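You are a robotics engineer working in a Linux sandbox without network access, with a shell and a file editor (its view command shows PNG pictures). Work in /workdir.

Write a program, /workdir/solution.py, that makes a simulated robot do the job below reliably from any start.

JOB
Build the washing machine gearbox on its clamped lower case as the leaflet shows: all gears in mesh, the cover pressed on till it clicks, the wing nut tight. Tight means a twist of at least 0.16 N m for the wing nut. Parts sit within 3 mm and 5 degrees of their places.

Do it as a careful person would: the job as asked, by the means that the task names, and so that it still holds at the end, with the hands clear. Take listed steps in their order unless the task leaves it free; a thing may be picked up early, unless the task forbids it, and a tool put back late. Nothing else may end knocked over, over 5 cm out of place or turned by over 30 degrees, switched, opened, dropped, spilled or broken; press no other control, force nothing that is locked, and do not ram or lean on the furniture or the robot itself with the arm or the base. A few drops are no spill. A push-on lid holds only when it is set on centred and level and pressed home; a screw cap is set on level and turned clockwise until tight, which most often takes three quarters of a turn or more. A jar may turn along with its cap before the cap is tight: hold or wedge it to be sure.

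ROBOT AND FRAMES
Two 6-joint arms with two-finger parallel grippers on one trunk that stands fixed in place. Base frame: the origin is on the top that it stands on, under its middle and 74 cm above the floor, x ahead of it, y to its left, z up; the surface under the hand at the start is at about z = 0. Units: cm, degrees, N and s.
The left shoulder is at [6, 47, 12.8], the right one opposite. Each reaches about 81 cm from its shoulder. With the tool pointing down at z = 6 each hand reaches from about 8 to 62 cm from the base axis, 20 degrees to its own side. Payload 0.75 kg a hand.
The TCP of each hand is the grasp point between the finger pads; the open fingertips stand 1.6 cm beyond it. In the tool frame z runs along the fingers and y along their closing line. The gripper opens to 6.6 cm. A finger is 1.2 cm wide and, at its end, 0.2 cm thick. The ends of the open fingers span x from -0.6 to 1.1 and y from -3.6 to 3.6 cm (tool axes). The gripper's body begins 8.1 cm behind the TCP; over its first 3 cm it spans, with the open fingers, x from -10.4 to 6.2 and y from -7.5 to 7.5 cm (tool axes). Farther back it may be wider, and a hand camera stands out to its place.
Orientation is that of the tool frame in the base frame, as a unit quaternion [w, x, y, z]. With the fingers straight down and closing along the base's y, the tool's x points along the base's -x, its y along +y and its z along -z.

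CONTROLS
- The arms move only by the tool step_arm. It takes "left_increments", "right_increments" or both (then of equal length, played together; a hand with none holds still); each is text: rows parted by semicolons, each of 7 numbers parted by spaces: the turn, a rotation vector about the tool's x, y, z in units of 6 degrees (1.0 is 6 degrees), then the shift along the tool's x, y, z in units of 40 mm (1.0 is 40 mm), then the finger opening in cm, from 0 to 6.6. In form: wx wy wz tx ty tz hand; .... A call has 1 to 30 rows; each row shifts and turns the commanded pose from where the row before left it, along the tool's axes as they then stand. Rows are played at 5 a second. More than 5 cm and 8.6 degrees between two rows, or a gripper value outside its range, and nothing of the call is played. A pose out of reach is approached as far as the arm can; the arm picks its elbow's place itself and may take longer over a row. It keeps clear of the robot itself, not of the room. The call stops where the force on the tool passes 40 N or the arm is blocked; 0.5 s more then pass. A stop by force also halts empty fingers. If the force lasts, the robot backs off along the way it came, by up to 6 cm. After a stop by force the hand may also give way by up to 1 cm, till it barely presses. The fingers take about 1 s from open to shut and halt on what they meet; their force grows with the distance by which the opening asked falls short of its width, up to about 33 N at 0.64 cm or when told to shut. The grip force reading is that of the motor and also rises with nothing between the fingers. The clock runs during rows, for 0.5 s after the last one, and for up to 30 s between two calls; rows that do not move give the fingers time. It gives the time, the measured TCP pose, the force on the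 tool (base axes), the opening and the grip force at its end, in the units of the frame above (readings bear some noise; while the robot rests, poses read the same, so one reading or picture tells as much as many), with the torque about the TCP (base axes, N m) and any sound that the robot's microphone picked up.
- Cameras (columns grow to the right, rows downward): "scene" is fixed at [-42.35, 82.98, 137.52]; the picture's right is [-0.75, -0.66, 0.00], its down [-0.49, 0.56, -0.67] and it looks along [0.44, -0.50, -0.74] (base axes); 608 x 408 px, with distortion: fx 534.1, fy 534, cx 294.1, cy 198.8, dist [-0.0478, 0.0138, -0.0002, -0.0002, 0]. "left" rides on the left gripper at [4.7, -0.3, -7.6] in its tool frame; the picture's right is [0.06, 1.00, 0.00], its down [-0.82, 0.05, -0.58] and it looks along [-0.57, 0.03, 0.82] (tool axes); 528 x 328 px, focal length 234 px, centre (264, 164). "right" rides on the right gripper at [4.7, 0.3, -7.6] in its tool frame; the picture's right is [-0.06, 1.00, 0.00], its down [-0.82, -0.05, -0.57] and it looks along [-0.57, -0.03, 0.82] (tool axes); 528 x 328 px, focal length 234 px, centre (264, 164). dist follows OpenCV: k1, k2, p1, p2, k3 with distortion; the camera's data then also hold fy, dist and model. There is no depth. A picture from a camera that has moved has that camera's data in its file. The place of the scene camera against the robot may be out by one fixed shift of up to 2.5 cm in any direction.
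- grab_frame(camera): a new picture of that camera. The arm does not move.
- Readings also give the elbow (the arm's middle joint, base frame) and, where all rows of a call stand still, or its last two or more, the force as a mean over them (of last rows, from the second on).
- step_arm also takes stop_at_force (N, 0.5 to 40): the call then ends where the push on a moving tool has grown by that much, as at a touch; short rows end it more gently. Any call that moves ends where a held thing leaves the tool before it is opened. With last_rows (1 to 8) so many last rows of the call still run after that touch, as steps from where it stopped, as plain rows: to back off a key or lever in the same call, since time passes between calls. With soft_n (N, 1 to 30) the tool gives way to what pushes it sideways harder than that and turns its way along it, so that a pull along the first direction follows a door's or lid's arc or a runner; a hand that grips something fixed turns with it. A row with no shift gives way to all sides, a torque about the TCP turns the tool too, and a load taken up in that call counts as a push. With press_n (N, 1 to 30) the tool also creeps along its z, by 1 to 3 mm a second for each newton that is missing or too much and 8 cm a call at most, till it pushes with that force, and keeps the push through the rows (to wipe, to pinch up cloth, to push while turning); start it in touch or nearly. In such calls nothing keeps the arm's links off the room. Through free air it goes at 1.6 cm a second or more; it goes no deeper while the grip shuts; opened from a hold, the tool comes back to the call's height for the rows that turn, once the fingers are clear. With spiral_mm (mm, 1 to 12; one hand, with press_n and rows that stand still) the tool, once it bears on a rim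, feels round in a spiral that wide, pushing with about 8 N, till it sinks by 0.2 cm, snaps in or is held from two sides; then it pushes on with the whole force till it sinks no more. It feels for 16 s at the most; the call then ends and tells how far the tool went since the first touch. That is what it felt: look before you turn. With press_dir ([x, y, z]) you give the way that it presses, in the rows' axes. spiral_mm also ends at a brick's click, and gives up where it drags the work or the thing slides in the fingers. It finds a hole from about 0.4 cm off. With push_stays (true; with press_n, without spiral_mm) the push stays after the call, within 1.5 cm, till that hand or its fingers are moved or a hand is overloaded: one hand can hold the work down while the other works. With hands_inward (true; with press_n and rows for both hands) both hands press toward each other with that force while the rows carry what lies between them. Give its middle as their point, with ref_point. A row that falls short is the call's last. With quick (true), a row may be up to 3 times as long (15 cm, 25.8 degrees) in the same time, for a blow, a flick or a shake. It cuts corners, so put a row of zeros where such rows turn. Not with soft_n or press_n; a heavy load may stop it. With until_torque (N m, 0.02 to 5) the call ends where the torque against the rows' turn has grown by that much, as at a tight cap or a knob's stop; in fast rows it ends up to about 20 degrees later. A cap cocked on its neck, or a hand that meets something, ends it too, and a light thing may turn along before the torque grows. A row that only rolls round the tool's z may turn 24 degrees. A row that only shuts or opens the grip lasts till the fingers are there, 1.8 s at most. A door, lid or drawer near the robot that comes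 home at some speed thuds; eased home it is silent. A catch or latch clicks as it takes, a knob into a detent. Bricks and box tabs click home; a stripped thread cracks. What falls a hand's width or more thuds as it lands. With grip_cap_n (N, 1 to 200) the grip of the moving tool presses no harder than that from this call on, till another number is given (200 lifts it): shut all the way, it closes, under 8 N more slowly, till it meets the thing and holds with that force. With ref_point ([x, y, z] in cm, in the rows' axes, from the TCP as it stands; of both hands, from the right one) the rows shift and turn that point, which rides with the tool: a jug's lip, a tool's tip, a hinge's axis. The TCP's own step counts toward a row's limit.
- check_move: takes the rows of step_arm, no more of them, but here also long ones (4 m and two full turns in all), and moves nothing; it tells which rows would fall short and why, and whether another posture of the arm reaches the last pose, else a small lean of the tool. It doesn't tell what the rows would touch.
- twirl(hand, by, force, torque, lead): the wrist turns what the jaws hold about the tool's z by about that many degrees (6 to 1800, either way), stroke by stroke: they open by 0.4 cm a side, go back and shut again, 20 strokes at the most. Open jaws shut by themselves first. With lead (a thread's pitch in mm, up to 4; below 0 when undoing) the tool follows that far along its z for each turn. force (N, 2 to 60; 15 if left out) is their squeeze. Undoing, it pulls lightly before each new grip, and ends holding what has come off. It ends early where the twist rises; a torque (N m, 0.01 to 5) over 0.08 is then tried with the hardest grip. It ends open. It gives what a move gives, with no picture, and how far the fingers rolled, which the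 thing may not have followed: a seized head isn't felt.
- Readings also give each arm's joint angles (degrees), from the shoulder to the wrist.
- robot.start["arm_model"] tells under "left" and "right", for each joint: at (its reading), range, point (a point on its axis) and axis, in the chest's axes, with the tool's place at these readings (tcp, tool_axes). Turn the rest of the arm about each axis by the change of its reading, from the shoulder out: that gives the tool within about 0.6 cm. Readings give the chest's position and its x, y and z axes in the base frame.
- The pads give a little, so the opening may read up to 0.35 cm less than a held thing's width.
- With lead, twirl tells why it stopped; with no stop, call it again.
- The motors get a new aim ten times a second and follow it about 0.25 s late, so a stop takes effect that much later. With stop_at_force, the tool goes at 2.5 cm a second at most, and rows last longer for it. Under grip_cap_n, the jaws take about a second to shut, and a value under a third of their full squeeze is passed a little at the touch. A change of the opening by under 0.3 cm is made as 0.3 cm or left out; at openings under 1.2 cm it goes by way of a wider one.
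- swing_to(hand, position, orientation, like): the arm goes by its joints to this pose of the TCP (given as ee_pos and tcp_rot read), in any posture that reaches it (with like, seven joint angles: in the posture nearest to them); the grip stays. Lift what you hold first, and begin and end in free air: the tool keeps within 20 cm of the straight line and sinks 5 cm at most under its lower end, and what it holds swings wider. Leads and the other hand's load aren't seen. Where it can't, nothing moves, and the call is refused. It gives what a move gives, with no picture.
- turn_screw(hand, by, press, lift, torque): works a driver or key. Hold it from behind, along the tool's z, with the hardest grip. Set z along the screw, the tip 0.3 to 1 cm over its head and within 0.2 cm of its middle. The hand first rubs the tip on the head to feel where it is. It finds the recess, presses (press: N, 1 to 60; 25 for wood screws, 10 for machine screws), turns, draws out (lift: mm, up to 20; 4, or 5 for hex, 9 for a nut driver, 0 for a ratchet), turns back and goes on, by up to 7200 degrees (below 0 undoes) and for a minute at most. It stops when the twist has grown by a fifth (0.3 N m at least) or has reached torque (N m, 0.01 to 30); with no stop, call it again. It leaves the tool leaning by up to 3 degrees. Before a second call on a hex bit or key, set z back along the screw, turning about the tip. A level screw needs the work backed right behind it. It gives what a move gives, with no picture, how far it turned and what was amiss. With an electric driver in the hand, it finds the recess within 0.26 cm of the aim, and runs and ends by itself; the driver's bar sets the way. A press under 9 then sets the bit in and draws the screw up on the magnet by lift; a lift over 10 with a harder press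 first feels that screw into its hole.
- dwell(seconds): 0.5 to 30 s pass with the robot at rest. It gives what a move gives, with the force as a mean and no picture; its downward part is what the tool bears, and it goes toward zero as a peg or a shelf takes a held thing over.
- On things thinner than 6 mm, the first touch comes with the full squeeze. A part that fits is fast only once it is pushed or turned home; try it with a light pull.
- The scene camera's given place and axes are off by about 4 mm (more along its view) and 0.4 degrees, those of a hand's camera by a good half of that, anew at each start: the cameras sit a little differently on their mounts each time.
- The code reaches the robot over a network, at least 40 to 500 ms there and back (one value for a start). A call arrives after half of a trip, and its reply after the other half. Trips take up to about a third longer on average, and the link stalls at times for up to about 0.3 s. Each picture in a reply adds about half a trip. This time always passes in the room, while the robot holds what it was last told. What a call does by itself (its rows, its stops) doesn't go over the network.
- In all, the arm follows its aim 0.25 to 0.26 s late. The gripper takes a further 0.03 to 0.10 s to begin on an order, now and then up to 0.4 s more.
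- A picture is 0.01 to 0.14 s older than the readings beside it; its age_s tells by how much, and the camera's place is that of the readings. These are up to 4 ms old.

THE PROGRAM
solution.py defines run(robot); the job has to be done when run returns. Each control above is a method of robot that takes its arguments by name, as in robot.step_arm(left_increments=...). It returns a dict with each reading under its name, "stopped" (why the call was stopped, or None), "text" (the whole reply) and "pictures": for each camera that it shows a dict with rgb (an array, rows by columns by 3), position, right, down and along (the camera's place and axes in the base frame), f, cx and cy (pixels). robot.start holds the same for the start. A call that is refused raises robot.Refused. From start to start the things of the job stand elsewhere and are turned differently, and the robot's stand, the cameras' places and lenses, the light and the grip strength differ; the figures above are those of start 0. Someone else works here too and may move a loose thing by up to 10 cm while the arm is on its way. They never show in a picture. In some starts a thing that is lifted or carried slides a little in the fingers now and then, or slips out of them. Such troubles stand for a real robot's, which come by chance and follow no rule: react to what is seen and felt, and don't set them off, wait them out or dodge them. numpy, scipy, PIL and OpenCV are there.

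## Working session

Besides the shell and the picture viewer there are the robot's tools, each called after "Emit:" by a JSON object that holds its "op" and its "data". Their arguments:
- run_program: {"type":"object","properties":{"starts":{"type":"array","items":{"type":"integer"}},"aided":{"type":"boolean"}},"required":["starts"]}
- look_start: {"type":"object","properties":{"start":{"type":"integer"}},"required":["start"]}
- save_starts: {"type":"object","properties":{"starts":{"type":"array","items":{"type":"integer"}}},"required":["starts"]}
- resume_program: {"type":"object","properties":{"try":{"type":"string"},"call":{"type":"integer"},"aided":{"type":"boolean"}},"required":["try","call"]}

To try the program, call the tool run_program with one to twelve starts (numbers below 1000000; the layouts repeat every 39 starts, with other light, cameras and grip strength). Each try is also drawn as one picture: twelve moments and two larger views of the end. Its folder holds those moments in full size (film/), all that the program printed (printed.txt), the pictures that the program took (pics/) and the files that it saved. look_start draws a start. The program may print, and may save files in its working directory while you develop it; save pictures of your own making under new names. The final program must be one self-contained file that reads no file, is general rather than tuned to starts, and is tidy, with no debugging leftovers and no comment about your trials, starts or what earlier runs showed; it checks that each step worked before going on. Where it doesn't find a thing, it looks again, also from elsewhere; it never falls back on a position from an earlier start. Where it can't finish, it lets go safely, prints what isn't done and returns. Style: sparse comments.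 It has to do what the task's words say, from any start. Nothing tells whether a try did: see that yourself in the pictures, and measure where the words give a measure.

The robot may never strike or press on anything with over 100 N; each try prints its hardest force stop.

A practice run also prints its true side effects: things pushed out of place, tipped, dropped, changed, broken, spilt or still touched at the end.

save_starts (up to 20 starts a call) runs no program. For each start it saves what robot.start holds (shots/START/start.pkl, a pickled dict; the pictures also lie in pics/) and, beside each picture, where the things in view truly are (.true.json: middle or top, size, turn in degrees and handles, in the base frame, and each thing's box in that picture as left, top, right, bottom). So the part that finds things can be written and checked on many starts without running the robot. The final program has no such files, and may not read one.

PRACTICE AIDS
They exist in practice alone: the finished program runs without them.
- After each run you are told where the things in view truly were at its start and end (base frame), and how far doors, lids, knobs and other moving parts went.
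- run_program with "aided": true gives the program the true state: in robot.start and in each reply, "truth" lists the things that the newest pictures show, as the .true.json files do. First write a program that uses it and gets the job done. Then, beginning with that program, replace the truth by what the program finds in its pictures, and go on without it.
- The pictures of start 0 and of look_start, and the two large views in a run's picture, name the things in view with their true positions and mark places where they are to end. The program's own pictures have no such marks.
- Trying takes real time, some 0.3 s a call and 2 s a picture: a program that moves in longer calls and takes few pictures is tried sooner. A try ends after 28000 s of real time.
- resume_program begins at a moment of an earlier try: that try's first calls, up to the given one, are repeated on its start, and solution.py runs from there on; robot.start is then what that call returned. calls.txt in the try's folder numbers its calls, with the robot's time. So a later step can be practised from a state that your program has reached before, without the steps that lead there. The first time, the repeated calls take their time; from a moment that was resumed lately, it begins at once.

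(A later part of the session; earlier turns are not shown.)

```bash
cd /workdir && cat src/c_parts.py src/d_view.py
```

```text
def box(x, y, z0, z1):
    return [[a, b, z] for a in (x, -x) for b in (y, -y) for z in (z0, z1)]


def add_teeth(s, count, root, tip, root_half, tip_half):
    ridge = [[r, 0, z] for r in (root, tip) for z in (0, 1.6)]
    flanks = [[r, k * w, z] for r, w in ((root, root_half), (tip, tip_half))
              for k in (1, -1) for z in (0.4, 1.2)]
    for k in range(count):
        s.block(np.array(ridge + flanks) @ rz(360 * k / count).T, crease=100)


def case_shape(whole):
    s = Shape()
    s.tube(5.5, 1.6, 3.0, 4.38)
    s.tube(5.5, 1.6, 2.2, show='')
    s.circle(4.38, 2.2)
    s.tube(0.295, 2.85, 4.12)
    if whole:
        s.block(box(8.39, 6.38, 0.05, 0.95), crease=120)
        for k in (1, -1):
            s.tube(0.29, 3.0, 5.53, x=6.3 * k)
            s.block(np.add(box(1.0, 0.895, 0.95, 3.0), [6.2 * k, 0, 0]))
            s.line([7.2 * k, -0.5, 3.0], [7.2 * k, 0.5, 3.0])
            for j in (1, -1):
                s.circle(0.414, 1.16, 7.7 * k, 5.7 * j)
                s.line([5.6 * k, 0.895 * j, 3.0], [6.8 * k, 0.895 * j, 3.0])
    return s.done()


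def drive_shape(whole):
    s = Shape(0.12)
    s.tube(0.295, 0.62, 1.89)
    if whole:
        s.block(box(0.818, 0.818, 0, 0.62), crease=60)
    return s.done()


def carrier_shape(whole):
    s = Shape(0.2)
    s.tube(4.2, 0, 0.78, 1.2, show='top foot side')
    if whole:
        s.square(0.824, 0.78)
        for k in range(4):
            s.block(np.add(box(0.24, 1.3, 0, 0.78), [1.064, 0, 0]) @ rz(90 * k).T)
            s.tube(0.393, 0.78, 3.0, 0, *3.01 * heading(90 * k)[:2])
    return s.done()


def planet_shape(whole):
    s = Shape(0.12)
    s.tube(1.22, 0, 1.6, show='top')
    s.tube(0.9, 1.6, 2.4, 0.42, show='top side bore')
    s.circle(0.42, 0)
    if whole:
        add_teeth(s, 12, 1.0, 1.71, 0.24, 0.04)
    return s.done()


def sun_shape(whole):
    s = Shape(0.12)
    s.tube(1.22, 0, 1.6, show='top')
    s.tube(0.6, 1.6, 4.55)
    s.tube(0.392, 4.55, 6.8, show='side foot')
    s.tube(0.392, 6.8, 7.8, show='side foot')
    s.tube(0.325, 7.8, 8.0, show='top')
    if whole:
        add_teeth(s, 12, 1.0, 1.71, 0.25, 0.06)
    return s.done()


def blank(r, height, bore=0.0):
    """A disc that only hides what lies behind it."""
    s = Shape()
    s.tube(r, 0, height, bore, show='')
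    return s.done()


def ears_shape(height):
    s = Shape(0.15)
    for x in (6.3, -6.3):
        s.tube(0.9, 0, height, 0.417, x, show='top side bore')
    return s.done()


def ring_shape(whole):
    s = Shape()
    s.tube(5.486, 0, 1.6, 4.774)
    if whole:
        add_teeth(s, 36, 4.82, 4.3, 0.273, 0.097)
        for x in (6.3, -6.3):
            s.tube(0.897, 0, 1.6, 0.418, x)
    return s.done()


def cover_shape(whole):
    s = Shape(0.2)
    s.tube(5.485, 0, 1.3)
    s.tube(1.397, 1.3, 2.7, 0.619)
    if whole:
        for x in (6.3, -6.3):
            s.tube(0.9, 0, 0.7, 0.417, x)
        for a, y in itertools.product(range(30, 360, 60), (0.1, -0.1)):
            s.line(rz(a) @ [2.5, y, 1.35], rz(a) @ [4.8, y, 1.35])
    return s.done()


def pulley_shape(whole):
    s = Shape(0.2)
    s.tube(4.5, 0, 1.15, 3.385, show='top foot bore')
    s.tube(4.5, 0, 0.6, show='')
    s.circle(3.385, 0.6)
    s.tube(1.49, 0.6, 2.2, 0.412)
    return s.done()


def nut_shape(whole):
    s = Shape(0.12)
    s.tube(0.85, 0, 1.2, 0.42)
    if whole:
        wing = (0.68, 0.08), (1.3, 0.37), (2.05, 1.21), (2.05, 2.19), (1.43, 2.19), (0.68, 1.03)
        for k in (1, -1):
            s.block([[k * x, y, z] for x, z in wing for y in (0.168, -0.168)], crease=70)
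    return s.done()


def finger_shape(width):
    """Both fingers in the tool frame; their outlines near the tips are the only edges."""
    s = Shape(0.1)
    blade = [[0.82, 0.04, 1.56], [-0.1, 0.04, 1.56], [0.82, 0.2, 1.56], [-0.1, 0.2, 1.56],
             [2.03, 0.56, -4.05], [1.97, 2.6, -4.05], [-2.83, 0.72, -7.15], [-2.83, 2.8, -7.15],
             [1.57, 0.8, -7.15], [1.57, 2.9, -7.15]]
    profile = (2.03, -4.05), (2.62, -4.6), (2.77, -4.95), (2.67, -5.45), (2.32, -5.9), (1.87, -6.05)
    knuckle = [[x, y - 0.09 * z, z] for x, z in profile for y in (0.24, 2.03)]
    outline = [[-1.15, 0.31, -1.845], [-0.08, 0.04, 1.53], [0.82, 0.065, 1.57],
               [0.82, 0.2, 1.57], [1.34, 1.32, -1.0]]
    for k in (1, -1):
        a, b, c = ((np.array(v) + [0, width / 2, 0.26]) * [1, k, 1] for v in (blade, knuckle, outline))
        s.block(a)
        s.block(b)
        for i in (0, 1, 3):
            s.line(c[i], c[i + 1])
    return s.done()


class Kind:
    """period: its symmetry in degrees. least: the share of its edges that a sighting must show.
    faces: circles (radius, height) on its flat tops. tint: their log red/green, blue/green and
    brightness against the bench, and the spread of each."""

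    def __init__(self, name, build, radius, height, period, least, faces, tint):
        self.name, self.radius, self.height, self.period, self.least = name, radius, height, period, least
        self.shape, self.round = build(True), build(False)
        self.level, self.ears = faces[0][1], None
        self.skin = np.array([r * heading(a) + z * UP for r, z in faces for a in range(15, 360, 30)])
        self.around = np.array([(radius + 0.6) * heading(a) for a in range(0, 360, 20)])
        self.tint = np.reshape(tint, (2, 3))

    def handling(self, width, holds, seat, entries):
        """holds: fingertip places, each with the way the hand faces. seat: the height of its foot in
        the gearbox. entries: the heights above that at which it goes onto something."""
        self.width, self.holds, self.seat, self.entries = width, holds, seat, entries


def by_the_hub(z):
    return [(z * UP, a) for a in range(0, 360, 15)]


GREY = 0.5, 0.2, 0.3, 0.2, 0.2, 0.9
CASE = Kind('lower case', case_shape, 10.5, 5.4, 180, 0.62, [(4.95, 3.0), (3.0, 2.2)], GREY)
DRIVE = Kind('square drive', drive_shape, 1.2, 1.9, 90, 0.4, [(0.55, 0.62)], GREY)
CARRIER = Kind('planet carrier', carrier_shape, 4.2, 3.1, 90, 0.56, [(3.8, 0.78), (1.9, 0.78)],
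               (0.65, -0.5, 0.3, 0.22, 0.35, 0.9))
PLANET = Kind('planet gear', planet_shape, 1.7, 2.4, 30, 0.39, [(0.65, 2.4)], (0.55, 0.05, 0.5, 0.2, 0.2, 0.5))
SUN = Kind('sun gear shaft', sun_shape, 1.7, 8.0, 30, 0.4, [(0.9, 1.6)], (0.45, 0.2, 0.0, 0.22, 0.2, 1.2))
RING = Kind('ring gear', ring_shape, 7.2, 1.6, 180, 0.4, [(5.13, 1.6)], (1.25, -0.45, -0.1, 0.5, 0.6, 1.0))
COVER = Kind('cover', cover_shape, 7.2, 2.7, 180, 0.62, [(5.0, 1.3), (3.0, 1.3)], GREY)
PULLEY = Kind('belt pulley', pulley_shape, 4.5, 2.2, 1, 0.58, [(4.0, 1.15), (1.0, 2.2)],
              (0.5, 0.25, -0.75, 0.2, 0.2, 0.55))
NUT = Kind('wing nut', nut_shape, 2.1, 2.2, 180, 0.48, [(0.64, 1.2)], (0.7, -0.9, 0.1, 0.3, 0.65, 1.0))

RING.ears = [(ears_shape(1.6), frame()), (blank(5.6, 1.65, 4.3), frame())]
COVER.ears = [(ears_shape(0.7), frame()), (blank(5.6, 1.35), frame())]
CARRIER.handling(5.04, [(2.128 * heading(a) + 1.15 * UP, a + b) for a in range(45, 360, 90) for b in (0, 180)],
                 2.2, [1.95, 0.65])
PLANET.handling(1.77, by_the_hub(1.82), 3.0, [2.3])
SUN.handling(1.2, by_the_hub(3.0), 3.0, [2.4, 1.6])
RING.handling(1.19, [(4.89 * heading(a) + 0.55 * UP, a + 2 * wrap(a, 180)) for a in range(45, 360, 90)],
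              3.0, [8.0, 1.6])
COVER.handling(2.79, [(1.6 * UP, 22.5 + a) for a in range(0, 360, 45)], 4.6, [6.4, 3.0])
PULLEY.handling(2.98, by_the_hub(1.0), 7.6, [3.4])
NUT.handling(1.7, [(0.35 * UP, 0), (0.35 * UP, 180)], 10.55, [0.45])
ORDER = [CARRIER] + [PLANET] * 4 + [SUN, RING, COVER, PULLEY, NUT]
KINDS = CASE, RING, COVER, PULLEY, CARRIER, PLANET, NUT, SUN


# ---------------------------------------------------------------- pictures

class Fit:
    """A pose, how well the picture pins it down, and the share of the model's edges that were found."""

    def __init__(self, pose, information=None, score=0.0, length=0.0):
        self.pose, self.information, self.score, self.length = pose, information, score, length


class View:
    """One picture of a hand camera. A body is a list of shapes, each with its pose in the body."""

    def __init__(self, picture, arm):
        self.arm, self.q, self.width = arm, arm.q, arm.width
        self.f, self.centre = picture['f'], np.array([picture['cx'], picture['cy']]) - 0.5
        self.rgb = picture['rgb'].astype(np.float32)
        self.size = np.array(self.rgb.shape[1::-1])
        self.fingers = finger_shape(self.width)
        self.screens = []
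        self.place()
        smooth = cv2.GaussianBlur(20 * np.sqrt(self.rgb + 10), (0, 0), 0.6)
        self.gx, self.gy = (cv2.Scharr(smooth, -1, *d) / 32 for d in ((1, 0), (0, 1)))
        xx, xy, yy = ((a * b).sum(2) for a, b in itertools.combinations_with_replacement((self.gx, self.gy), 2))
        self.faint = max(2.0, 2.6 * np.sqrt(np.percentile(xx + yy, 40)))
        strength = (xx + yy) / (xx + yy + (1.3 * self.faint) ** 2)
        self.slants = np.stack([
            cv2.GaussianBlur(((c * c * xx + 2 * c * s * xy + s * s * yy) / (xx + yy + 1e-3)) ** 4 * strength, (0, 0), 1.0)
            for c, s, _ in (heading(a).astype(np.float32) for a in range(0, 180, 15))])
        red, green, blue = np.log(cv2.GaussianBlur(self.rgb, (0, 0), 0.8) + 3).transpose(2, 0, 1)
        self.colour = np.dstack([red - green, blue - green, green])

    def place(self):
        self.tool = self.arm.tool(self.q)
        self.camera = self.tool @ self.arm.mount()
        self.eye = self.camera[:3, 3]

    def pixels(self, P):
        C = (P - self.eye) @ self.camera[:3, :3]
        return self.centre + self.f * C[..., :2] / np.maximum(C[..., 2:], 0.1)

    def on_level(self, uv, z):
        ray = np.concatenate([(uv - self.centre) / self.f, 1 + 0 * uv[..., :1]], -1) @ self.camera[:3, :3].T
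        return self.eye + ray * (z - self.eye[2]) / np.minimum(ray[..., 2:], -0.05)

    def shows(self, P):
        uv = self.pixels(P)
        on = ((uv > 3) & (uv < self.size - 4)).all(1)
        for shape, T in [(self.fingers, self.tool)] + self.screens:
            on[on] = ~shape.hides(apply(inv(T), self.eye), apply(inv(T), P[on]), 0.15)
        return on

    def outline(self, body, T, screened=True):
        """The body's edge points that show, in its frame, each with the piece of edge it stands for."""
        eye = apply(inv(T), self.eye)
        points, pieces = [], []
        for i, (shape, at) in enumerate(body):
            P, D, on = shape.edges(apply(inv(at), eye))
            P, D = apply(at, P), shape.step * D @ at[:3, :3].T
            for other, there in body[:i] + body[i + 1:]:
                on[on] = ~other.hides(apply(inv(there), eye), apply(inv(there), P[on]))
            if screened:
                on[on] = self.shows(apply(T, P[on]))
            points.append(P[on])
            pieces.append(D[on])
        return np.vstack(points), np.vstack(pieces)

    def project(self, P, D, T):
        uv = self.pixels(apply(T, P))
        along = self.pixels(apply(T, P + D)) - uv
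        return uv, unit(along)[:, ::-1] * [-1, 1], np.minimum(norm(along, axis=1) / 4, 1)

    def crossings(self, uv, normal, sigma):
        """For each point, the way to the picture's edge across it, and how sure that is."""
        steps = np.arange(-np.ceil(6 * sigma) - 1, np.ceil(6 * sigma) + 2) / 2
        Q = (uv[:, None] + steps[:, None] * normal[:, None]).astype(np.float32)
        gx, gy = (cv2.remap(g, Q[..., 0], Q[..., 1], cv2.INTER_CUBIC) for g in (self.gx, self.gy))
        nx, ny = normal.T[:, :, None, None]
        across, along = norm(gx * nx + gy * ny, axis=2), norm(gy * nx - gx * ny, axis=2)[:, 1:-1]
        a, b, c = across[:, :-2], across[:, 1:-1], across[:, 2:]
        peak = (b > a) & (b >= c)
        at = steps[1:-1] + 0.25 * peak * (a - c) / np.minimum(a - 2 * b + c, -1e-6)
        odds = peak * b ** 4 / (b ** 4 + self.faint ** 4)
        odds = odds * np.exp(-(2 * along / (b + 1e-6)) ** 2 - 0.5 * (at / sigma) ** 2)
        total = odds.sum(1)
        return (odds * at).sum(1) / (total + 1e-9), 1.3 * total / (total + 0.3)

    def search(self, body, poses, reach, screened=True):
        """The poses, each slid sideways by up to reach pixels to where it matches best; best first."""
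        slants = np.pad(self.slants, ((0, 0), (reach, reach), (reach, reach)))
        found = []
        for T in poses:
            P, D = self.outline(body, T, screened)
            if len(P) < 10:
                continue
            uv, normal, weight = self.project(P, D, T)
            bins = np.round(bearing(normal.T) / 15).astype(int) % 12
            corner = np.clip(np.round(uv), 0, self.size - 1).astype(int)
            votes = sum(w * slants[k, v:v + 2 * reach + 1, u:u + 2 * reach + 1]
                        for k, (u, v), w in zip(bins, corner, weight)) / (weight.sum() + 2)
            row, column = np.unravel_index(votes.argmax(), votes.shape)
            middle = apply(T, P.mean(0))
            shift = self.on_level(self.pixels(middle) + [column - reach, row - reach], middle[2]) - middle
            found.append((votes.max(), frame(shift) @ T))
        return [T for _, T in sorted(found, key=lambda pair: -pair[0])]

    def fit(self, body, T, expected, covariance, sigmas=(2.2, 1.5, 1.0, 0.7, 0.6), screened=True):
        prior = inv(covariance)
        for k, sigma in enumerate(np.repeat(sigmas, 3)):
            if k % 4 == 0:
                P, D = self.outline(body, T, screened)
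                if len(P) < 10:
                    return Fit(T)
            uv, normal, weight = self.project(P, D, T)
            way, sure = self.crossings(uv, normal, sigma)
            J = np.array([((self.pixels(apply(nudge(T, 1e-3 * e), P)) - uv) * normal).sum(1)
                          for e in np.eye(6)]) / 1e-3
            weighted = J * weight * sure / sigma ** 2
            information = weighted @ J.T
            T = nudge(T, np.linalg.solve(information + prior, weighted @ way + prior @ gap(T, expected)))
        fit = Fit(T, information, weight @ sure / (weight.sum() + 1), 4 * weight.sum())
        fit.drawn = uv, sure #dbg
        return fit

    def eared(self, kind, T):
        """Ear edges that are found where this pose has them, less those that are not."""
        P, D = self.outline(kind.ears, T)
        if len(P) < 5:
            return 0.0
        uv, normal, weight = self.project(P, D, T)
        return weight @ (self.crossings(uv, normal, 0.8)[1] - 0.35)

    def by_ears(self, kind, T, span=90):
        """Teeth and ribs repeat; only the ears tell how a ring or a cover is turned."""
        turns = [a for a in range(-120, 121, 10 if kind is RING else 60) if -span < a <= span]
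        return T @ turned(max(turns, key=lambda a: self.eared(kind, T @ turned(a)) + 3 * (a == 0)))

    def match(self, kind, T, covariance):
        """Find a part near T: first its round edges, then how it is turned, then all of it."""
        spread = np.sqrt(np.r_[np.diag(covariance)[:3], np.diag(T[:3, :3] @ covariance[3:, 3:] @ T[:3, :3].T)])
        scale = self.f / norm(T[:3, 3] - self.eye)
        reach = int(np.clip(2.5 * max(spread[3:5]) * scale + 3, 6, 36))
        step = 1.5 * self.f / (scale ** 2 * kind.radius)
        depths = step * np.arange(-int(2 * spread[5] / step), int(2 * spread[5] / step) + 1)
        plain, whole = [(kind.round, frame())], [(kind.shape, frame())]
        turn = max(1.0, min(kind.period / 6, 110 / (scale * kind.radius)))
        span = min(kind.period / 2, max(15, 3 * spread[2]))
        fits = []
        for start in self.search(plain, [raised(T, dz) for dz in depths], reach)[:1]:
            start = self.fit(plain, start, T, covariance, (2.2, 1.2)).pose
            spun = [start @ turned(a) for a in np.arange(-span, span, turn)]
            starts = self.search(whole, spun, 2)[:2] if span < 30 or not kind.ears else []
            for start in starts + (self.search(kind.ears, spun, 2)[:2] + [start] if kind.ears else []):
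                Z = rz(yaw_of(inv(T) @ start))
                both = np.kron(np.eye(2), Z)
                loose = both.T @ covariance @ both + np.diag([0, 0, 25, 0, 0, 0])
                fits.append(self.fit(whole, start, T @ frame(R=Z), loose, (1.5, 1.0, 0.7, 0.6)))

        def merit(fit):
            if not kind.ears:
                return fit.score
            return fit.score + 0.02 * self.eared(kind, fit.pose) - 0.06 * (abs(yaw_of(inv(T) @ fit.pose)) > 5 + spread[2])

        return max(fits or [Fit(T)], key=merit)

    def bench_colour(self):
        """The commonest hue of the picture beside the fingers, and its brightness."""
        uv = np.mgrid[4:self.size[0] - 4:5, 4:self.size[1] - 4:5].reshape(2, -1).T
        uv = uv[self.shows(self.on_level(uv, 0))]
        colours = self.colour[uv[:, 1], uv[:, 0]]
        near = norm(colours[::20, None, :2] - colours[:, :2], axis=2) < 0.1
        return np.median(colours[near[near.sum(1).argmax()]], axis=0)

    def likeness(self, tint):
        return np.exp(-0.5 * (((self.colour - self.arm.bench - tint[0]) / tint[1]) ** 2).sum(2) ** 2)

    def sample(self, layer, P):
        uv = np.clip(np.round(self.pixels(P)), 0, self.size - 1).astype(int)
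        return layer[uv[..., 1], uv[..., 0]]

    def candidates(self, kinds):
        """Places on the bench that have a part's colour, with the bench's colour round them."""
        grid = np.mgrid[0:self.size[1]:2, 0:self.size[0]:2][::-1].transpose(1, 2, 0)
        clear = self.shows(self.on_level(grid, 0).reshape(-1, 3)).reshape(grid.shape[:2])
        clear = np.kron(clear, np.ones((2, 2), np.float32))
        bench = clear * self.likeness([[0, 0, -0.2], [0.25, 0.25, 1.2]])
        for kind in kinds:
            like = clear * self.likeness(kind.tint)
            skip = 1 if kind.radius < 3 else 2
            places = self.on_level(grid[::skip, ::skip], kind.level).reshape(-1, 3) * [1, 1, 0]
            places = places[norm(places - self.eye, axis=1) < 2 * self.eye[2]]
            score = np.ones(len(places))
            for layer, points in ((like, kind.skin), (bench, kind.around)):
                hits, seen = self.sample(np.dstack([layer, clear]), places[:, None] + points).mean(1).T
                score = score * hits / np.maximum(seen, 0.6)
                places, score = places[score > 0.3], score[score > 0.3]
            for _ in range(6 if kind.radius < 3 else 2):
                if len(score):
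                    best = places[score.argmax()]
                    self.colour_score = score.max() #dbg
                    yield kind, best
                    apart = norm(places - best, axis=1) > 1.3 * kind.radius
                    places, score = places[apart], score[apart]

    def coloured(self, kind, T):
        """The share of the part's top that has its hue; the hand's shadow may darken it."""
        P = apply(T, kind.skin)
        on = self.shows(P) & ~kind.shape.hides(apply(inv(T), self.eye), kind.skin)
        shade = 3 if norm(T[:3, 3] - self.eye) < 20 else 1
        like = self.likeness(kind.tint * [[1, 1, 1], [1, 1, shade]])
        return self.sample(like, P[on]).sum() / max(on.sum(), len(on) / 3)
```

```bash
cd /workdir && cat src/e_arm.py src/f_bench.py src/g_plan.py
```

```text
# ---------------------------------------------------------------- the arms

class Trouble(Exception):
    """A step did not work."""


class Arm:
    """One arm. Its joints stick and sag, so it is told to go a little beyond where it should."""

    LOW = np.array([-170, -100, 4, -165, 12, -166])
    HIGH = np.array([170, 68, 172, 165, 122, 166])
    STIFF = np.array([75, 460, 400, 135, 65, 18])  # N cm a degree
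    # Spread of what the readings miss: joint zeros, the camera's mount, bending, the bench's height.
    SPREAD = np.array([1.5, 1.5, 2, 2.5, 2.5, 3, 0.25, 0.25, 0.25, 0.25, 0.25, 0.25,
                       0.6, 0.6, 0.6, 0.4, 0.1])

    def __init__(self, robot, name):
        self.robot, self.name = robot, name
        self.inward = 1 if name == 'right' else -1
        self.shoulder = np.array([6, -47 * self.inward, 12.8])
        self.error = np.zeros(len(self.SPREAD))
        self.trail = np.zeros((2, 6))
        self.opening = 6.6
        self.heard = []
        self.take(robot.start)
        self.aim = self.bench = self.load = None
        self.nominal_mount = inv(self.forward(self.q)) @ camera_frame(robot.start['pictures'][name])

    def take(self, reply):
        self.reply = reply
        self.listen(reply)
        self.width = reply[self.name + '_width']
        turn = Rotation.from_quat(np.roll(reply[self.name + '_tcp_rot'], -1))
        self.q = self.inverse(frame(reply[self.name + '_ee_pos'], turn.as_matrix()))

    def listen(self, reply):
        self.heard += re.findall('[a-z]+', str(reply.get('heard') or ''))

    def forward(self, q):
        upper = rz(q[0]) @ ry(q[1])
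        fore = upper @ ry(q[2])
        hand = fore @ rz(q[3]) @ ry(q[4]) @ rz(q[5])
        return frame(self.shoulder + upper @ [5.955, 0, 30] + 30 * fore[:, 2] + 19.97 * hand[:, 2], hand)

    def inverse(self, T):
        wrist = T[:3, 3] - 19.97 * T[:3, 2] - self.shoulder
        waist, d, upper = bearing(wrist), norm(wrist), 30.585
        lift = bearing([wrist[2], norm(wrist[:2])]) - acos((upper ** 2 + d * d - 900) / (2 * upper * d))
        elbow = acos((d * d - upper ** 2 - 900) / (60 * upper))
        M = (rz(waist) @ ry(lift + elbow)).T @ T[:3, :3]
        return np.array([waist, lift - 11.227, elbow + 11.227,
                         bearing(M[:, 2]), acos(M[2, 2]), bearing(M[2] * [-1, 1, 1])])

    @staticmethod
    def levers(q):
        """How far the upper arm, the forearm and the hand point outward."""
        hand = ry(q[1] + q[2]) @ rz(q[3]) @ ry(q[4])
        return np.sin(np.radians(q[1] + 11.2)), np.sin(np.radians(q[1] + q[2])), hand[0, 2]

    def offsets(self, q, error):
        upper, fore, hand = self.levers(q)
        return error[:6] + [0, error[12] * upper + error[13] * fore, error[14] * fore, 0, error[15] * hand, 0]

    def tool(self, q=None, error=None):
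        """Where the tool truly is at these readings."""
        q = self.q if q is None else q
        error = self.error if error is None else error
        return raised(self.forward(q + self.offsets(q, error)), error[16])

    def mount(self, error=None):
        return nudge(frame(), (self.error if error is None else error)[6:12]) @ self.nominal_mount

    def joints(self, T):
        q = self.inverse(raised(T, -self.error[16]))
        return q - self.offsets(q - self.offsets(q, self.error), self.error)

    def allows(self, q, spare=0.0):
        return q[2] > 24 + 2 * spare and np.all((q > self.LOW + spare) & (q < self.HIGH - spare))

    def sticking(self, q):
        """Reading less aim, for each joint as it turns backward (row 0) and forward (row 1)."""
        upper, fore, hand = self.levers(q)
        sag = np.array([0, 1.15 * upper + 0.75 * fore + 0.1 * hand, 0.33 * fore + 0.1 * hand, 0, 0.2 * hand, 0])
        grip = np.array([0.17, 0.35, 0.25, 0.15, 0.2, 0.22]) + 0.58 * abs(sag)
        return np.array([sag + grip, sag - grip]) + self.trail

    def give(self, q, force):
        """How far the joints give under a force at the fingertips."""
        tip = apply(self.forward(q), TIP)
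        J = np.array([apply(self.forward(q + 0.01 * e), TIP) - tip for e in np.eye(6)]) / np.radians(0.01)
        return J @ force / self.STIFF

    def attitude(self, T):
        R = rz(-bearing(T[:3, 3] - self.shoulder)) @ T[:3, :3] @ DOWN
        return Rotation.from_matrix(R).as_euler('YXZ', degrees=True)

    def pose(self, azimuth, radius, z, attitude=(0, 0, 0)):
        R = rz(azimuth) @ Rotation.from_euler('YXZ', attitude, degrees=True).as_matrix() @ DOWN
        return frame(self.shoulder * [1, 1, 0] + radius * heading(azimuth) + z * UP, R)

    def line(self, A, B, step):
        """Poses along a straight line, bent outward where it would come near the arm's base."""
        a, b = A[:3, 3] - self.shoulder, B[:3, 3] - self.shoulder
        ea, eb = self.attitude(A), self.attitude(B)
        turn = norm(eb - ea + [0, 0, bearing(b) - bearing(a)])
        n = int(np.ceil(max(norm(b - a) / step, turn / min(7, 5 * step), 0.01)))
        least = min(norm(a[:2]), norm(b[:2]), 32)
        poses = []
        for t in np.arange(1, n + 1) / n:
            p = a + t * (b - a)
            poses.append(self.pose(bearing(p), max(norm(p[:2]), least), p[2] + self.shoulder[2], ea + t * (eb - ea)))
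        return poses

    def call(self, control, **options):
        self.take(getattr(self.robot, control)(**options))
        note('call', arm=self.name, control=control, options=options, reply=self.reply, q=self.q, aim=self.aim) #dbg
        if self.reply['stopped'] or 'out of reach' in self.reply['text']:
            self.aim = None
            raise Trouble('the %s arm stopped: %s' % (self.name, self.reply['stopped'] or 'out of reach'))
        if self.load and self.width < 0.4:
            raise Trouble('the %s has slipped out' % self.load.kind.name)

    def text(self, rows):
        return {self.name + '_increments': '; '.join(
            ' '.join('%.5f' % v for v in (*row[:3] / 6, *row[3:] / 4, self.opening)) for row in rows)}

    def send(self, rows, **options):
        for i in range(0, len(rows), 30):
            self.call('step_arm', **self.text(rows[i:i + 30]), **options)

    def anchor(self, afresh=False):
        """Rows count from the robot's last aim; set that outright where it is unknown or may have drifted."""
        if self.aim is None or afresh:
            aim = self.forward(self.q - self.sticking(self.q).mean(0)) if self.aim is None else self.aim
            try:
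                self.call('swing_to', hand=self.name, position=aim[:3, 3].tolist(),
                          orientation=np.roll(Rotation.from_matrix(aim[:3, :3]).as_quat(), 1).tolist(),
                          like=self.reply[self.name + '_joint angles'])
                self.aim = aim
            except self.robot.Refused:
                self.aim = self.forward(self.q) if self.aim is None else self.aim

    def follow(self, poses, push=0.0, relax=True, **options):
        """Go through these true poses, with a downward push in N at each. Relaxed, the arm does not creep on."""
        self.anchor()
        path = [self.joints(T) for T in poses]
        if not all(self.allows(q, -3) for q in path):
            raise Trouble('a pose is beyond the %s arm' % self.name)
        aims, q, way, run = [], self.q, np.zeros(6), np.zeros(6)
        for goal, force in zip(path, np.broadcast_to(push, len(path))):
            back, ahead = self.sticking(goal)
            way = np.clip(way + (goal - q) / 0.06, -1, 1)
            q, run = goal, goal - q + run * (run * (goal - q) >= 0)
            calm = goal - (back + ahead) / 2
            aims.append(calm + way * (back - ahead) / 2 + (self.give(goal, -force * UP) if force else 0))
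        rows = []
        for aim in aims + (aims[-1:] * 4 + [calm] if relax else aims[-1:]):
            T = self.forward(aim)
            d = gap(self.aim, T)
            n = int(np.ceil(max(norm(d[:3]) / 8.4, norm(d[3:]) / 4.9, 0.01)))
            rows += [np.r_[d[:3], rot(-d[:3] * k / n) @ d[3:]] / n for k in range(n)]
            self.aim = T
        self.send(rows, **options)
        note('follow', arm=self.name, goal=goal, q=self.q, aim=aims[-1], run=run, push=push, relax=relax, way=way, trail=self.trail.copy()) #dbg
        for j in np.flatnonzero(relax * abs(run) > 0.4):
            rates = np.where([run[j] < 0, run[j] > 0], 0.22, 0.1)
            self.trail[:, j] = np.clip(self.trail[:, j] + rates * np.clip(self.q[j] - q[j], -0.4, 0.4), -0.6, 0.6)

    def move(self, *goals, step=2.0, **options):
        poses = [self.tool()]
        for goal in goals:
            poses += self.line(poses[-1], goal, step) + [goal] * int(norm(gap(poses[-1], goal)[3:]) > 3)
        self.follow(poses[1:], **options)

    def rest(self):
        self.follow([self.tool()], relax=False)

    def miss(self, goal, point=TIP):
        return apply(self.tool(), point) - apply(goal, point)

    def settle(self, goal, point=TIP, within=0.08):
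        for _ in range(4):
            miss = self.miss(goal, point)
            if norm(miss[:2]) < within and abs(miss[2]) < 2 * within and norm(gap(self.tool(), goal)[:3]) < 1:
                break
            self.move(goal)
            within *= 1.15

    def roll(self, by):
        self.anchor()
        n = int(abs(by) / 23.9) + 1
        self.aim = self.aim @ turned(by)
        self.send([np.array([0, 0, by / n, 0, 0, 0])] * n)

    def jaws(self, opening, wait=1):
        self.opening = min(opening, 6.6)
        self.send([np.zeros(6)] * (1 + wait))


# ---------------------------------------------------------------- what stands where

class Thing:
    def __init__(self, kind, pose, slots, fallen):
        self.kind, self.pose, self.slots, self.fallen = kind, pose, slots, fallen
        self.evidence = 0.0

    def distance(self, p):
        return norm(self.pose[:2, 3] - p[:2])


class Bench:
    """A Kalman filter over the arms' errors and the places of the things on the bench."""

    UNMODELLED = np.diag([0.25, 0.25, 0.12, 0.035, 0.035, 0.06]) ** 2

    def __init__(self, arms):
        n = len(Arm.SPREAD)
        self.slots = {arm: n * k + np.arange(n) for k, arm in enumerate(arms)}
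        self.covariance = np.diag(np.tile(Arm.SPREAD, len(arms)) ** 2)
        self.things = []

    def add(self, kind, T, spread=3.0, fallen=False):
        """A thing stands upright on the bench unless it has fallen."""
        pose = T if fallen else upright([*T[:2, 3], 0], yaw_of(T))
        thing = Thing(kind, pose, len(self.covariance) + np.arange(6), fallen)
        self.covariance = np.pad(self.covariance, (0, 6))
        self.loosen(thing, spread, 10)
        self.things.append(thing)
        return thing

    def loosen(self, thing, shift, turn):
        free = np.array([thing.fallen, thing.fallen, 1, 1, 1, thing.fallen])
        self.covariance[thing.slots, thing.slots] += free * np.repeat([turn, shift], 3) ** 2

    def jacobian(self, view, T, thing=None):
        """How a thing at T would seem displaced in this view, for each entry of the state."""
        arm, J = view.arm, np.zeros((6, len(self.covariance)))
        for slot, e in zip(self.slots[arm], arm.error + 1e-3 * np.eye(len(arm.error))):
            J[:, slot] = gap(T, view.camera @ inv(arm.tool(view.q, e) @ arm.mount(e)) @ T) / 1e-3
        if thing:
            J[:, thing.slots] = np.kron(np.eye(2), T[:3, :3].T)
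        return J

    def doubt(self, view, T, thing=None):
        J = self.jacobian(view, T, thing)
        return 2 * J @ self.covariance @ J.T + 4 * self.UNMODELLED

    def correct(self, view, J, surprise, noise):
        gain = self.covariance @ J.T @ inv(J @ self.covariance @ J.T + noise)
        change = gain @ surprise
        self.covariance = self.covariance - gain @ J @ self.covariance
        self.covariance = (self.covariance + self.covariance.T) / 2
        slots = self.slots[view.arm]
        self.covariance[slots[:6], slots[:6]] += 0.015 ** 2
        for arm, slots in self.slots.items():
            arm.error = arm.error + change[slots]
        for thing in self.things:
            turn, shift = change[thing.slots].reshape(2, 3)
            thing.pose = frame(thing.pose[:3, 3] + shift, rot(turn) @ thing.pose[:3, :3])
        view.place()

    def update(self, view, thing, fit):
        """Take in a sighting. The fit's pose is brought in line with the corrected camera."""
        seen = inv(view.camera) @ fit.pose
        period = thing.kind.period
        thing.pose = thing.pose @ turned(period * np.round(yaw_of(inv(thing.pose) @ fit.pose) / period))
        J, surprise = self.jacobian(view, thing.pose, thing), gap(thing.pose, fit.pose)
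        sight = inv(fit.pose) @ np.r_[view.eye, 1]
        blur = np.r_[0, 0, 0, sight[:3]] * 0.25 * norm(sight[:3]) / (view.f * min(thing.kind.radius, 5))
        noise = inv(fit.information / 2 + 1e-3 * np.eye(6)) + self.UNMODELLED + np.outer(blur, blur)

        def misfit():
            return surprise @ np.linalg.solve(J @ self.covariance @ J.T + noise, surprise)

        note('update', kind=thing.kind.name, surprise=surprise, misfit=misfit()) #dbg
        if misfit() > 25 and thing.kind is not CASE:
            self.loosen(thing, 3, 30)
        self.correct(view, J, surprise, noise * max(1, misfit() / 12))
        thing.evidence += fit.score ** 2
        fit.pose = view.camera @ seen

    def sight_fingers(self, view):
        """The fingertips in the picture tell how the camera sits on its mount."""
        body, loose = [(view.fingers, frame())], np.diag([0.2, 0.2, 0.2, 0.4, 0.4, 0.4]) ** 2
        starts = [view.tool @ frame([0, 0, z]) for z in np.arange(-0.6, 0.7, 0.2)]
        fit = view.fit(body, view.search(body, starts, 30, False)[0], view.tool, loose, screened=False)
        note('fit', kind='fingers', fit=fit.__dict__.copy(), rel=gap(fit.pose, view.tool)) #dbg
        if fit.score > 0.55:
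            J = np.eye(len(self.covariance))[self.slots[view.arm][6:12]]
            noise = inv(fit.information + inv(loose)) + np.diag([0.3, 0.3, 0.2, 0.04, 0.03, 0.05]) ** 2
            self.correct(view, J, gap(fit.pose, view.tool), noise)

    def check(self, view, kind, T, doubt):
        fit = view.match(kind, T, doubt)
        off = gap(T, fit.pose @ turned(-yaw_of(inv(T) @ fit.pose)))
        stands = np.all(abs(off[[0, 1, 5]]) < 3 * np.sqrt(np.diag(doubt))[[0, 1, 5]] + [1, 1, 0.1])
        colour = view.coloured(kind, fit.pose)
        note('fit', kind=kind.name, fit=fit.__dict__.copy(), colour=colour, stands=stands, T=T, doubt=doubt) #dbg
        return fit if stands and fit.score > kind.least and colour > 0.3 else None

    def locate(self, view, thing):
        doubt = self.doubt(view, thing.pose, thing) + np.diag([0, 0, 0, 0.3, 0.3, 0]) ** 2
        fit = self.check(view, thing.kind, thing.pose, doubt)
        if fit:
            self.update(view, thing, fit)
        return fit

    def scan(self, view, kinds):
        """Find things of these kinds anywhere in the view, and enter them."""
        found = []
        for kind, place in view.candidates(kinds):
            T = frame(place)
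            slack = 0.3 + 0.08 * kind.radius
            fit = self.check(view, kind, T, self.doubt(view, T) + np.diag([0, 0, 90, slack, slack, 0]) ** 2)
            if fit and (not kind.ears or view.eared(kind, fit.pose) > 2):
                found.append((kind, fit, inv(view.camera) @ fit.pose))
        entered = []
        for kind, fit, seen in sorted(found, key=lambda f: -f[1].score - (f[0].radius > 3)):
            fit.pose = view.camera @ seen
            p = fit.pose[:3, 3]
            if any(t.distance(p) < 0.6 * (t.kind.radius + kind.radius) for t in entered):
                continue
            known = [t for t in self.things if t.kind is kind and t not in entered
                     and t.distance(p) < 1.7 + 2 * np.sqrt(np.diag(self.doubt(view, t.pose, t))[3:5].sum())]
            thing = min(known, key=lambda t: t.distance(p)) if known else self.add(kind, fit.pose)
            self.update(view, thing, fit)
            entered.append(thing)
        return entered


# ---------------------------------------------------------------- grips and ways

FINGER = np.array([[x, y, z] for x, y, z in ((0.35, 0.2, 1.56), (-0.7, 1.1, -0.5), (1.3, 1.1, -0.5),
                                             (-1.5, 2.2, -3), (1.8, 2.2, -3), (-2.4, 2.8, -5.5), (2.7, 2.8, -5.5))])
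PALM = np.array([[x, k * y, -8.1] for k in (1, -1) for x, y in ((-10.4, 2.5), (-6.5, 2.5), (-3, 7.5), (3, 7.5), (6.2, 2.5))])
POSTS = [(-2, 0, 9, 100), (6, 47, 10, 14), (6, -47, 10, 14)]  # the robot's own mast and bases: x, y, radius, top


def hand_at(point, facing, lean):
    """The tool in a part's frame, leaning about its closing line so that the pads stay upright."""
    return frame(point + 0.4 * abs(np.sin(np.radians(lean))) * UP, rz(facing) @ ry(-lean) @ DOWN) @ frame(-TIP)


def crowding(T, opening, obstacles):
    """How far the hand at T reaches into the margin round these upright cylinders."""
    finger = FINGER + [0, opening / 2, 0]
    P = apply(T, np.vstack([finger, finger * [1, -1, 1], PALM]))
    x, y, r, top = np.array(obstacles + POSTS, float).T[:, :, None]
    clear = np.maximum(np.hypot(P[:, 0] - x, P[:, 1] - y) - r, P[:, 2] - top)
    return max(0.0, 1.2 - clear.min())


def strain(arm, T, lift):
    """How awkward the tool pose T is, if the arm must also be able to rise from it."""
    low, high = arm.joints(T), arm.joints(raised(T, lift))
    if not (arm.allows(low, 2) and arm.allows(high, 1)):
        return np.inf
    return ((low[5] / 90) ** 2 + (low[3] / 45) ** 2 + (max(0, -10 - min(low[1], high[1])) / 6) ** 2
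            + (max(0, 40 - high[2]) / 12) ** 2)


def eased(arm, T):
    """T, leant inward or outward as far as the arm needs to pass there."""
    side = np.cross(UP, unit((T[:3, 3] - arm.shoulder) * [1, 1, 0]))
    for lean in sorted(range(-40, 42, 2), key=abs):
        leant = frame(T[:3, 3], rot(lean * side) @ T[:3, :3])
        q = arm.joints(leant)
        if arm.allows(q) and q[1] > -25:
            return leant
    return T


def pickups(arm, kind, T, obstacles, leans=(0, 8, -8, 16, -16, 24, -24)):
    """The ways to take a part that stands at T, as (cost, tool in the part's frame), best first."""
    found = []
    for (point, facing), lean in itertools.product(kind.holds, leans):
        G = hand_at(point, facing, lean)
        cost = strain(arm, T @ G, kind.height - point[2] + 3) + (lean / 12) ** 2
        if cost < np.inf:
            found.append((cost + 6 * crowding(T @ G, kind.width + 2, obstacles) ** 2, G))
    return sorted(found, key=lambda pair: pair[0])


def placing(arm, kind, G, seats):
    """Of these seats for a part held as G, the easiest, as (cost, seat)."""
    return min(((strain(arm, T @ G, kind.entries[0] + 1.2), T) for T in seats), key=lambda pair: pair[0])


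def way_to(arm, goal, obstacles, hang=0.0, radius=0.0):
    """Poses that lead over the obstacles to the goal, for a load that hangs so far below the fingertips."""
    start = arm.tool()
    level = [start] + arm.line(start, goal, 2.5)
    x, y, r, top = np.array(obstacles, float).T
    poses = []
    for T in level:
        tip = apply(T, TIP)
        beside = np.hypot(x - tip[0], y - tip[1]) - r - max(radius, arm.width / 2 + 1.5) - 1.5
        height = max(3.1, (top - 2 * np.maximum(beside, 0)).max()) + 1.3 + hang
        poses.append(eased(arm, raised(T, max(0, height - tip[2]))))
    rise, sink = arm.line(start, poses[0], 2.0), arm.line(poses[-1], goal, 2.0)
    return [eased(arm, T) for T in rise + poses + poses[-1:] + sink] + [goal]
```

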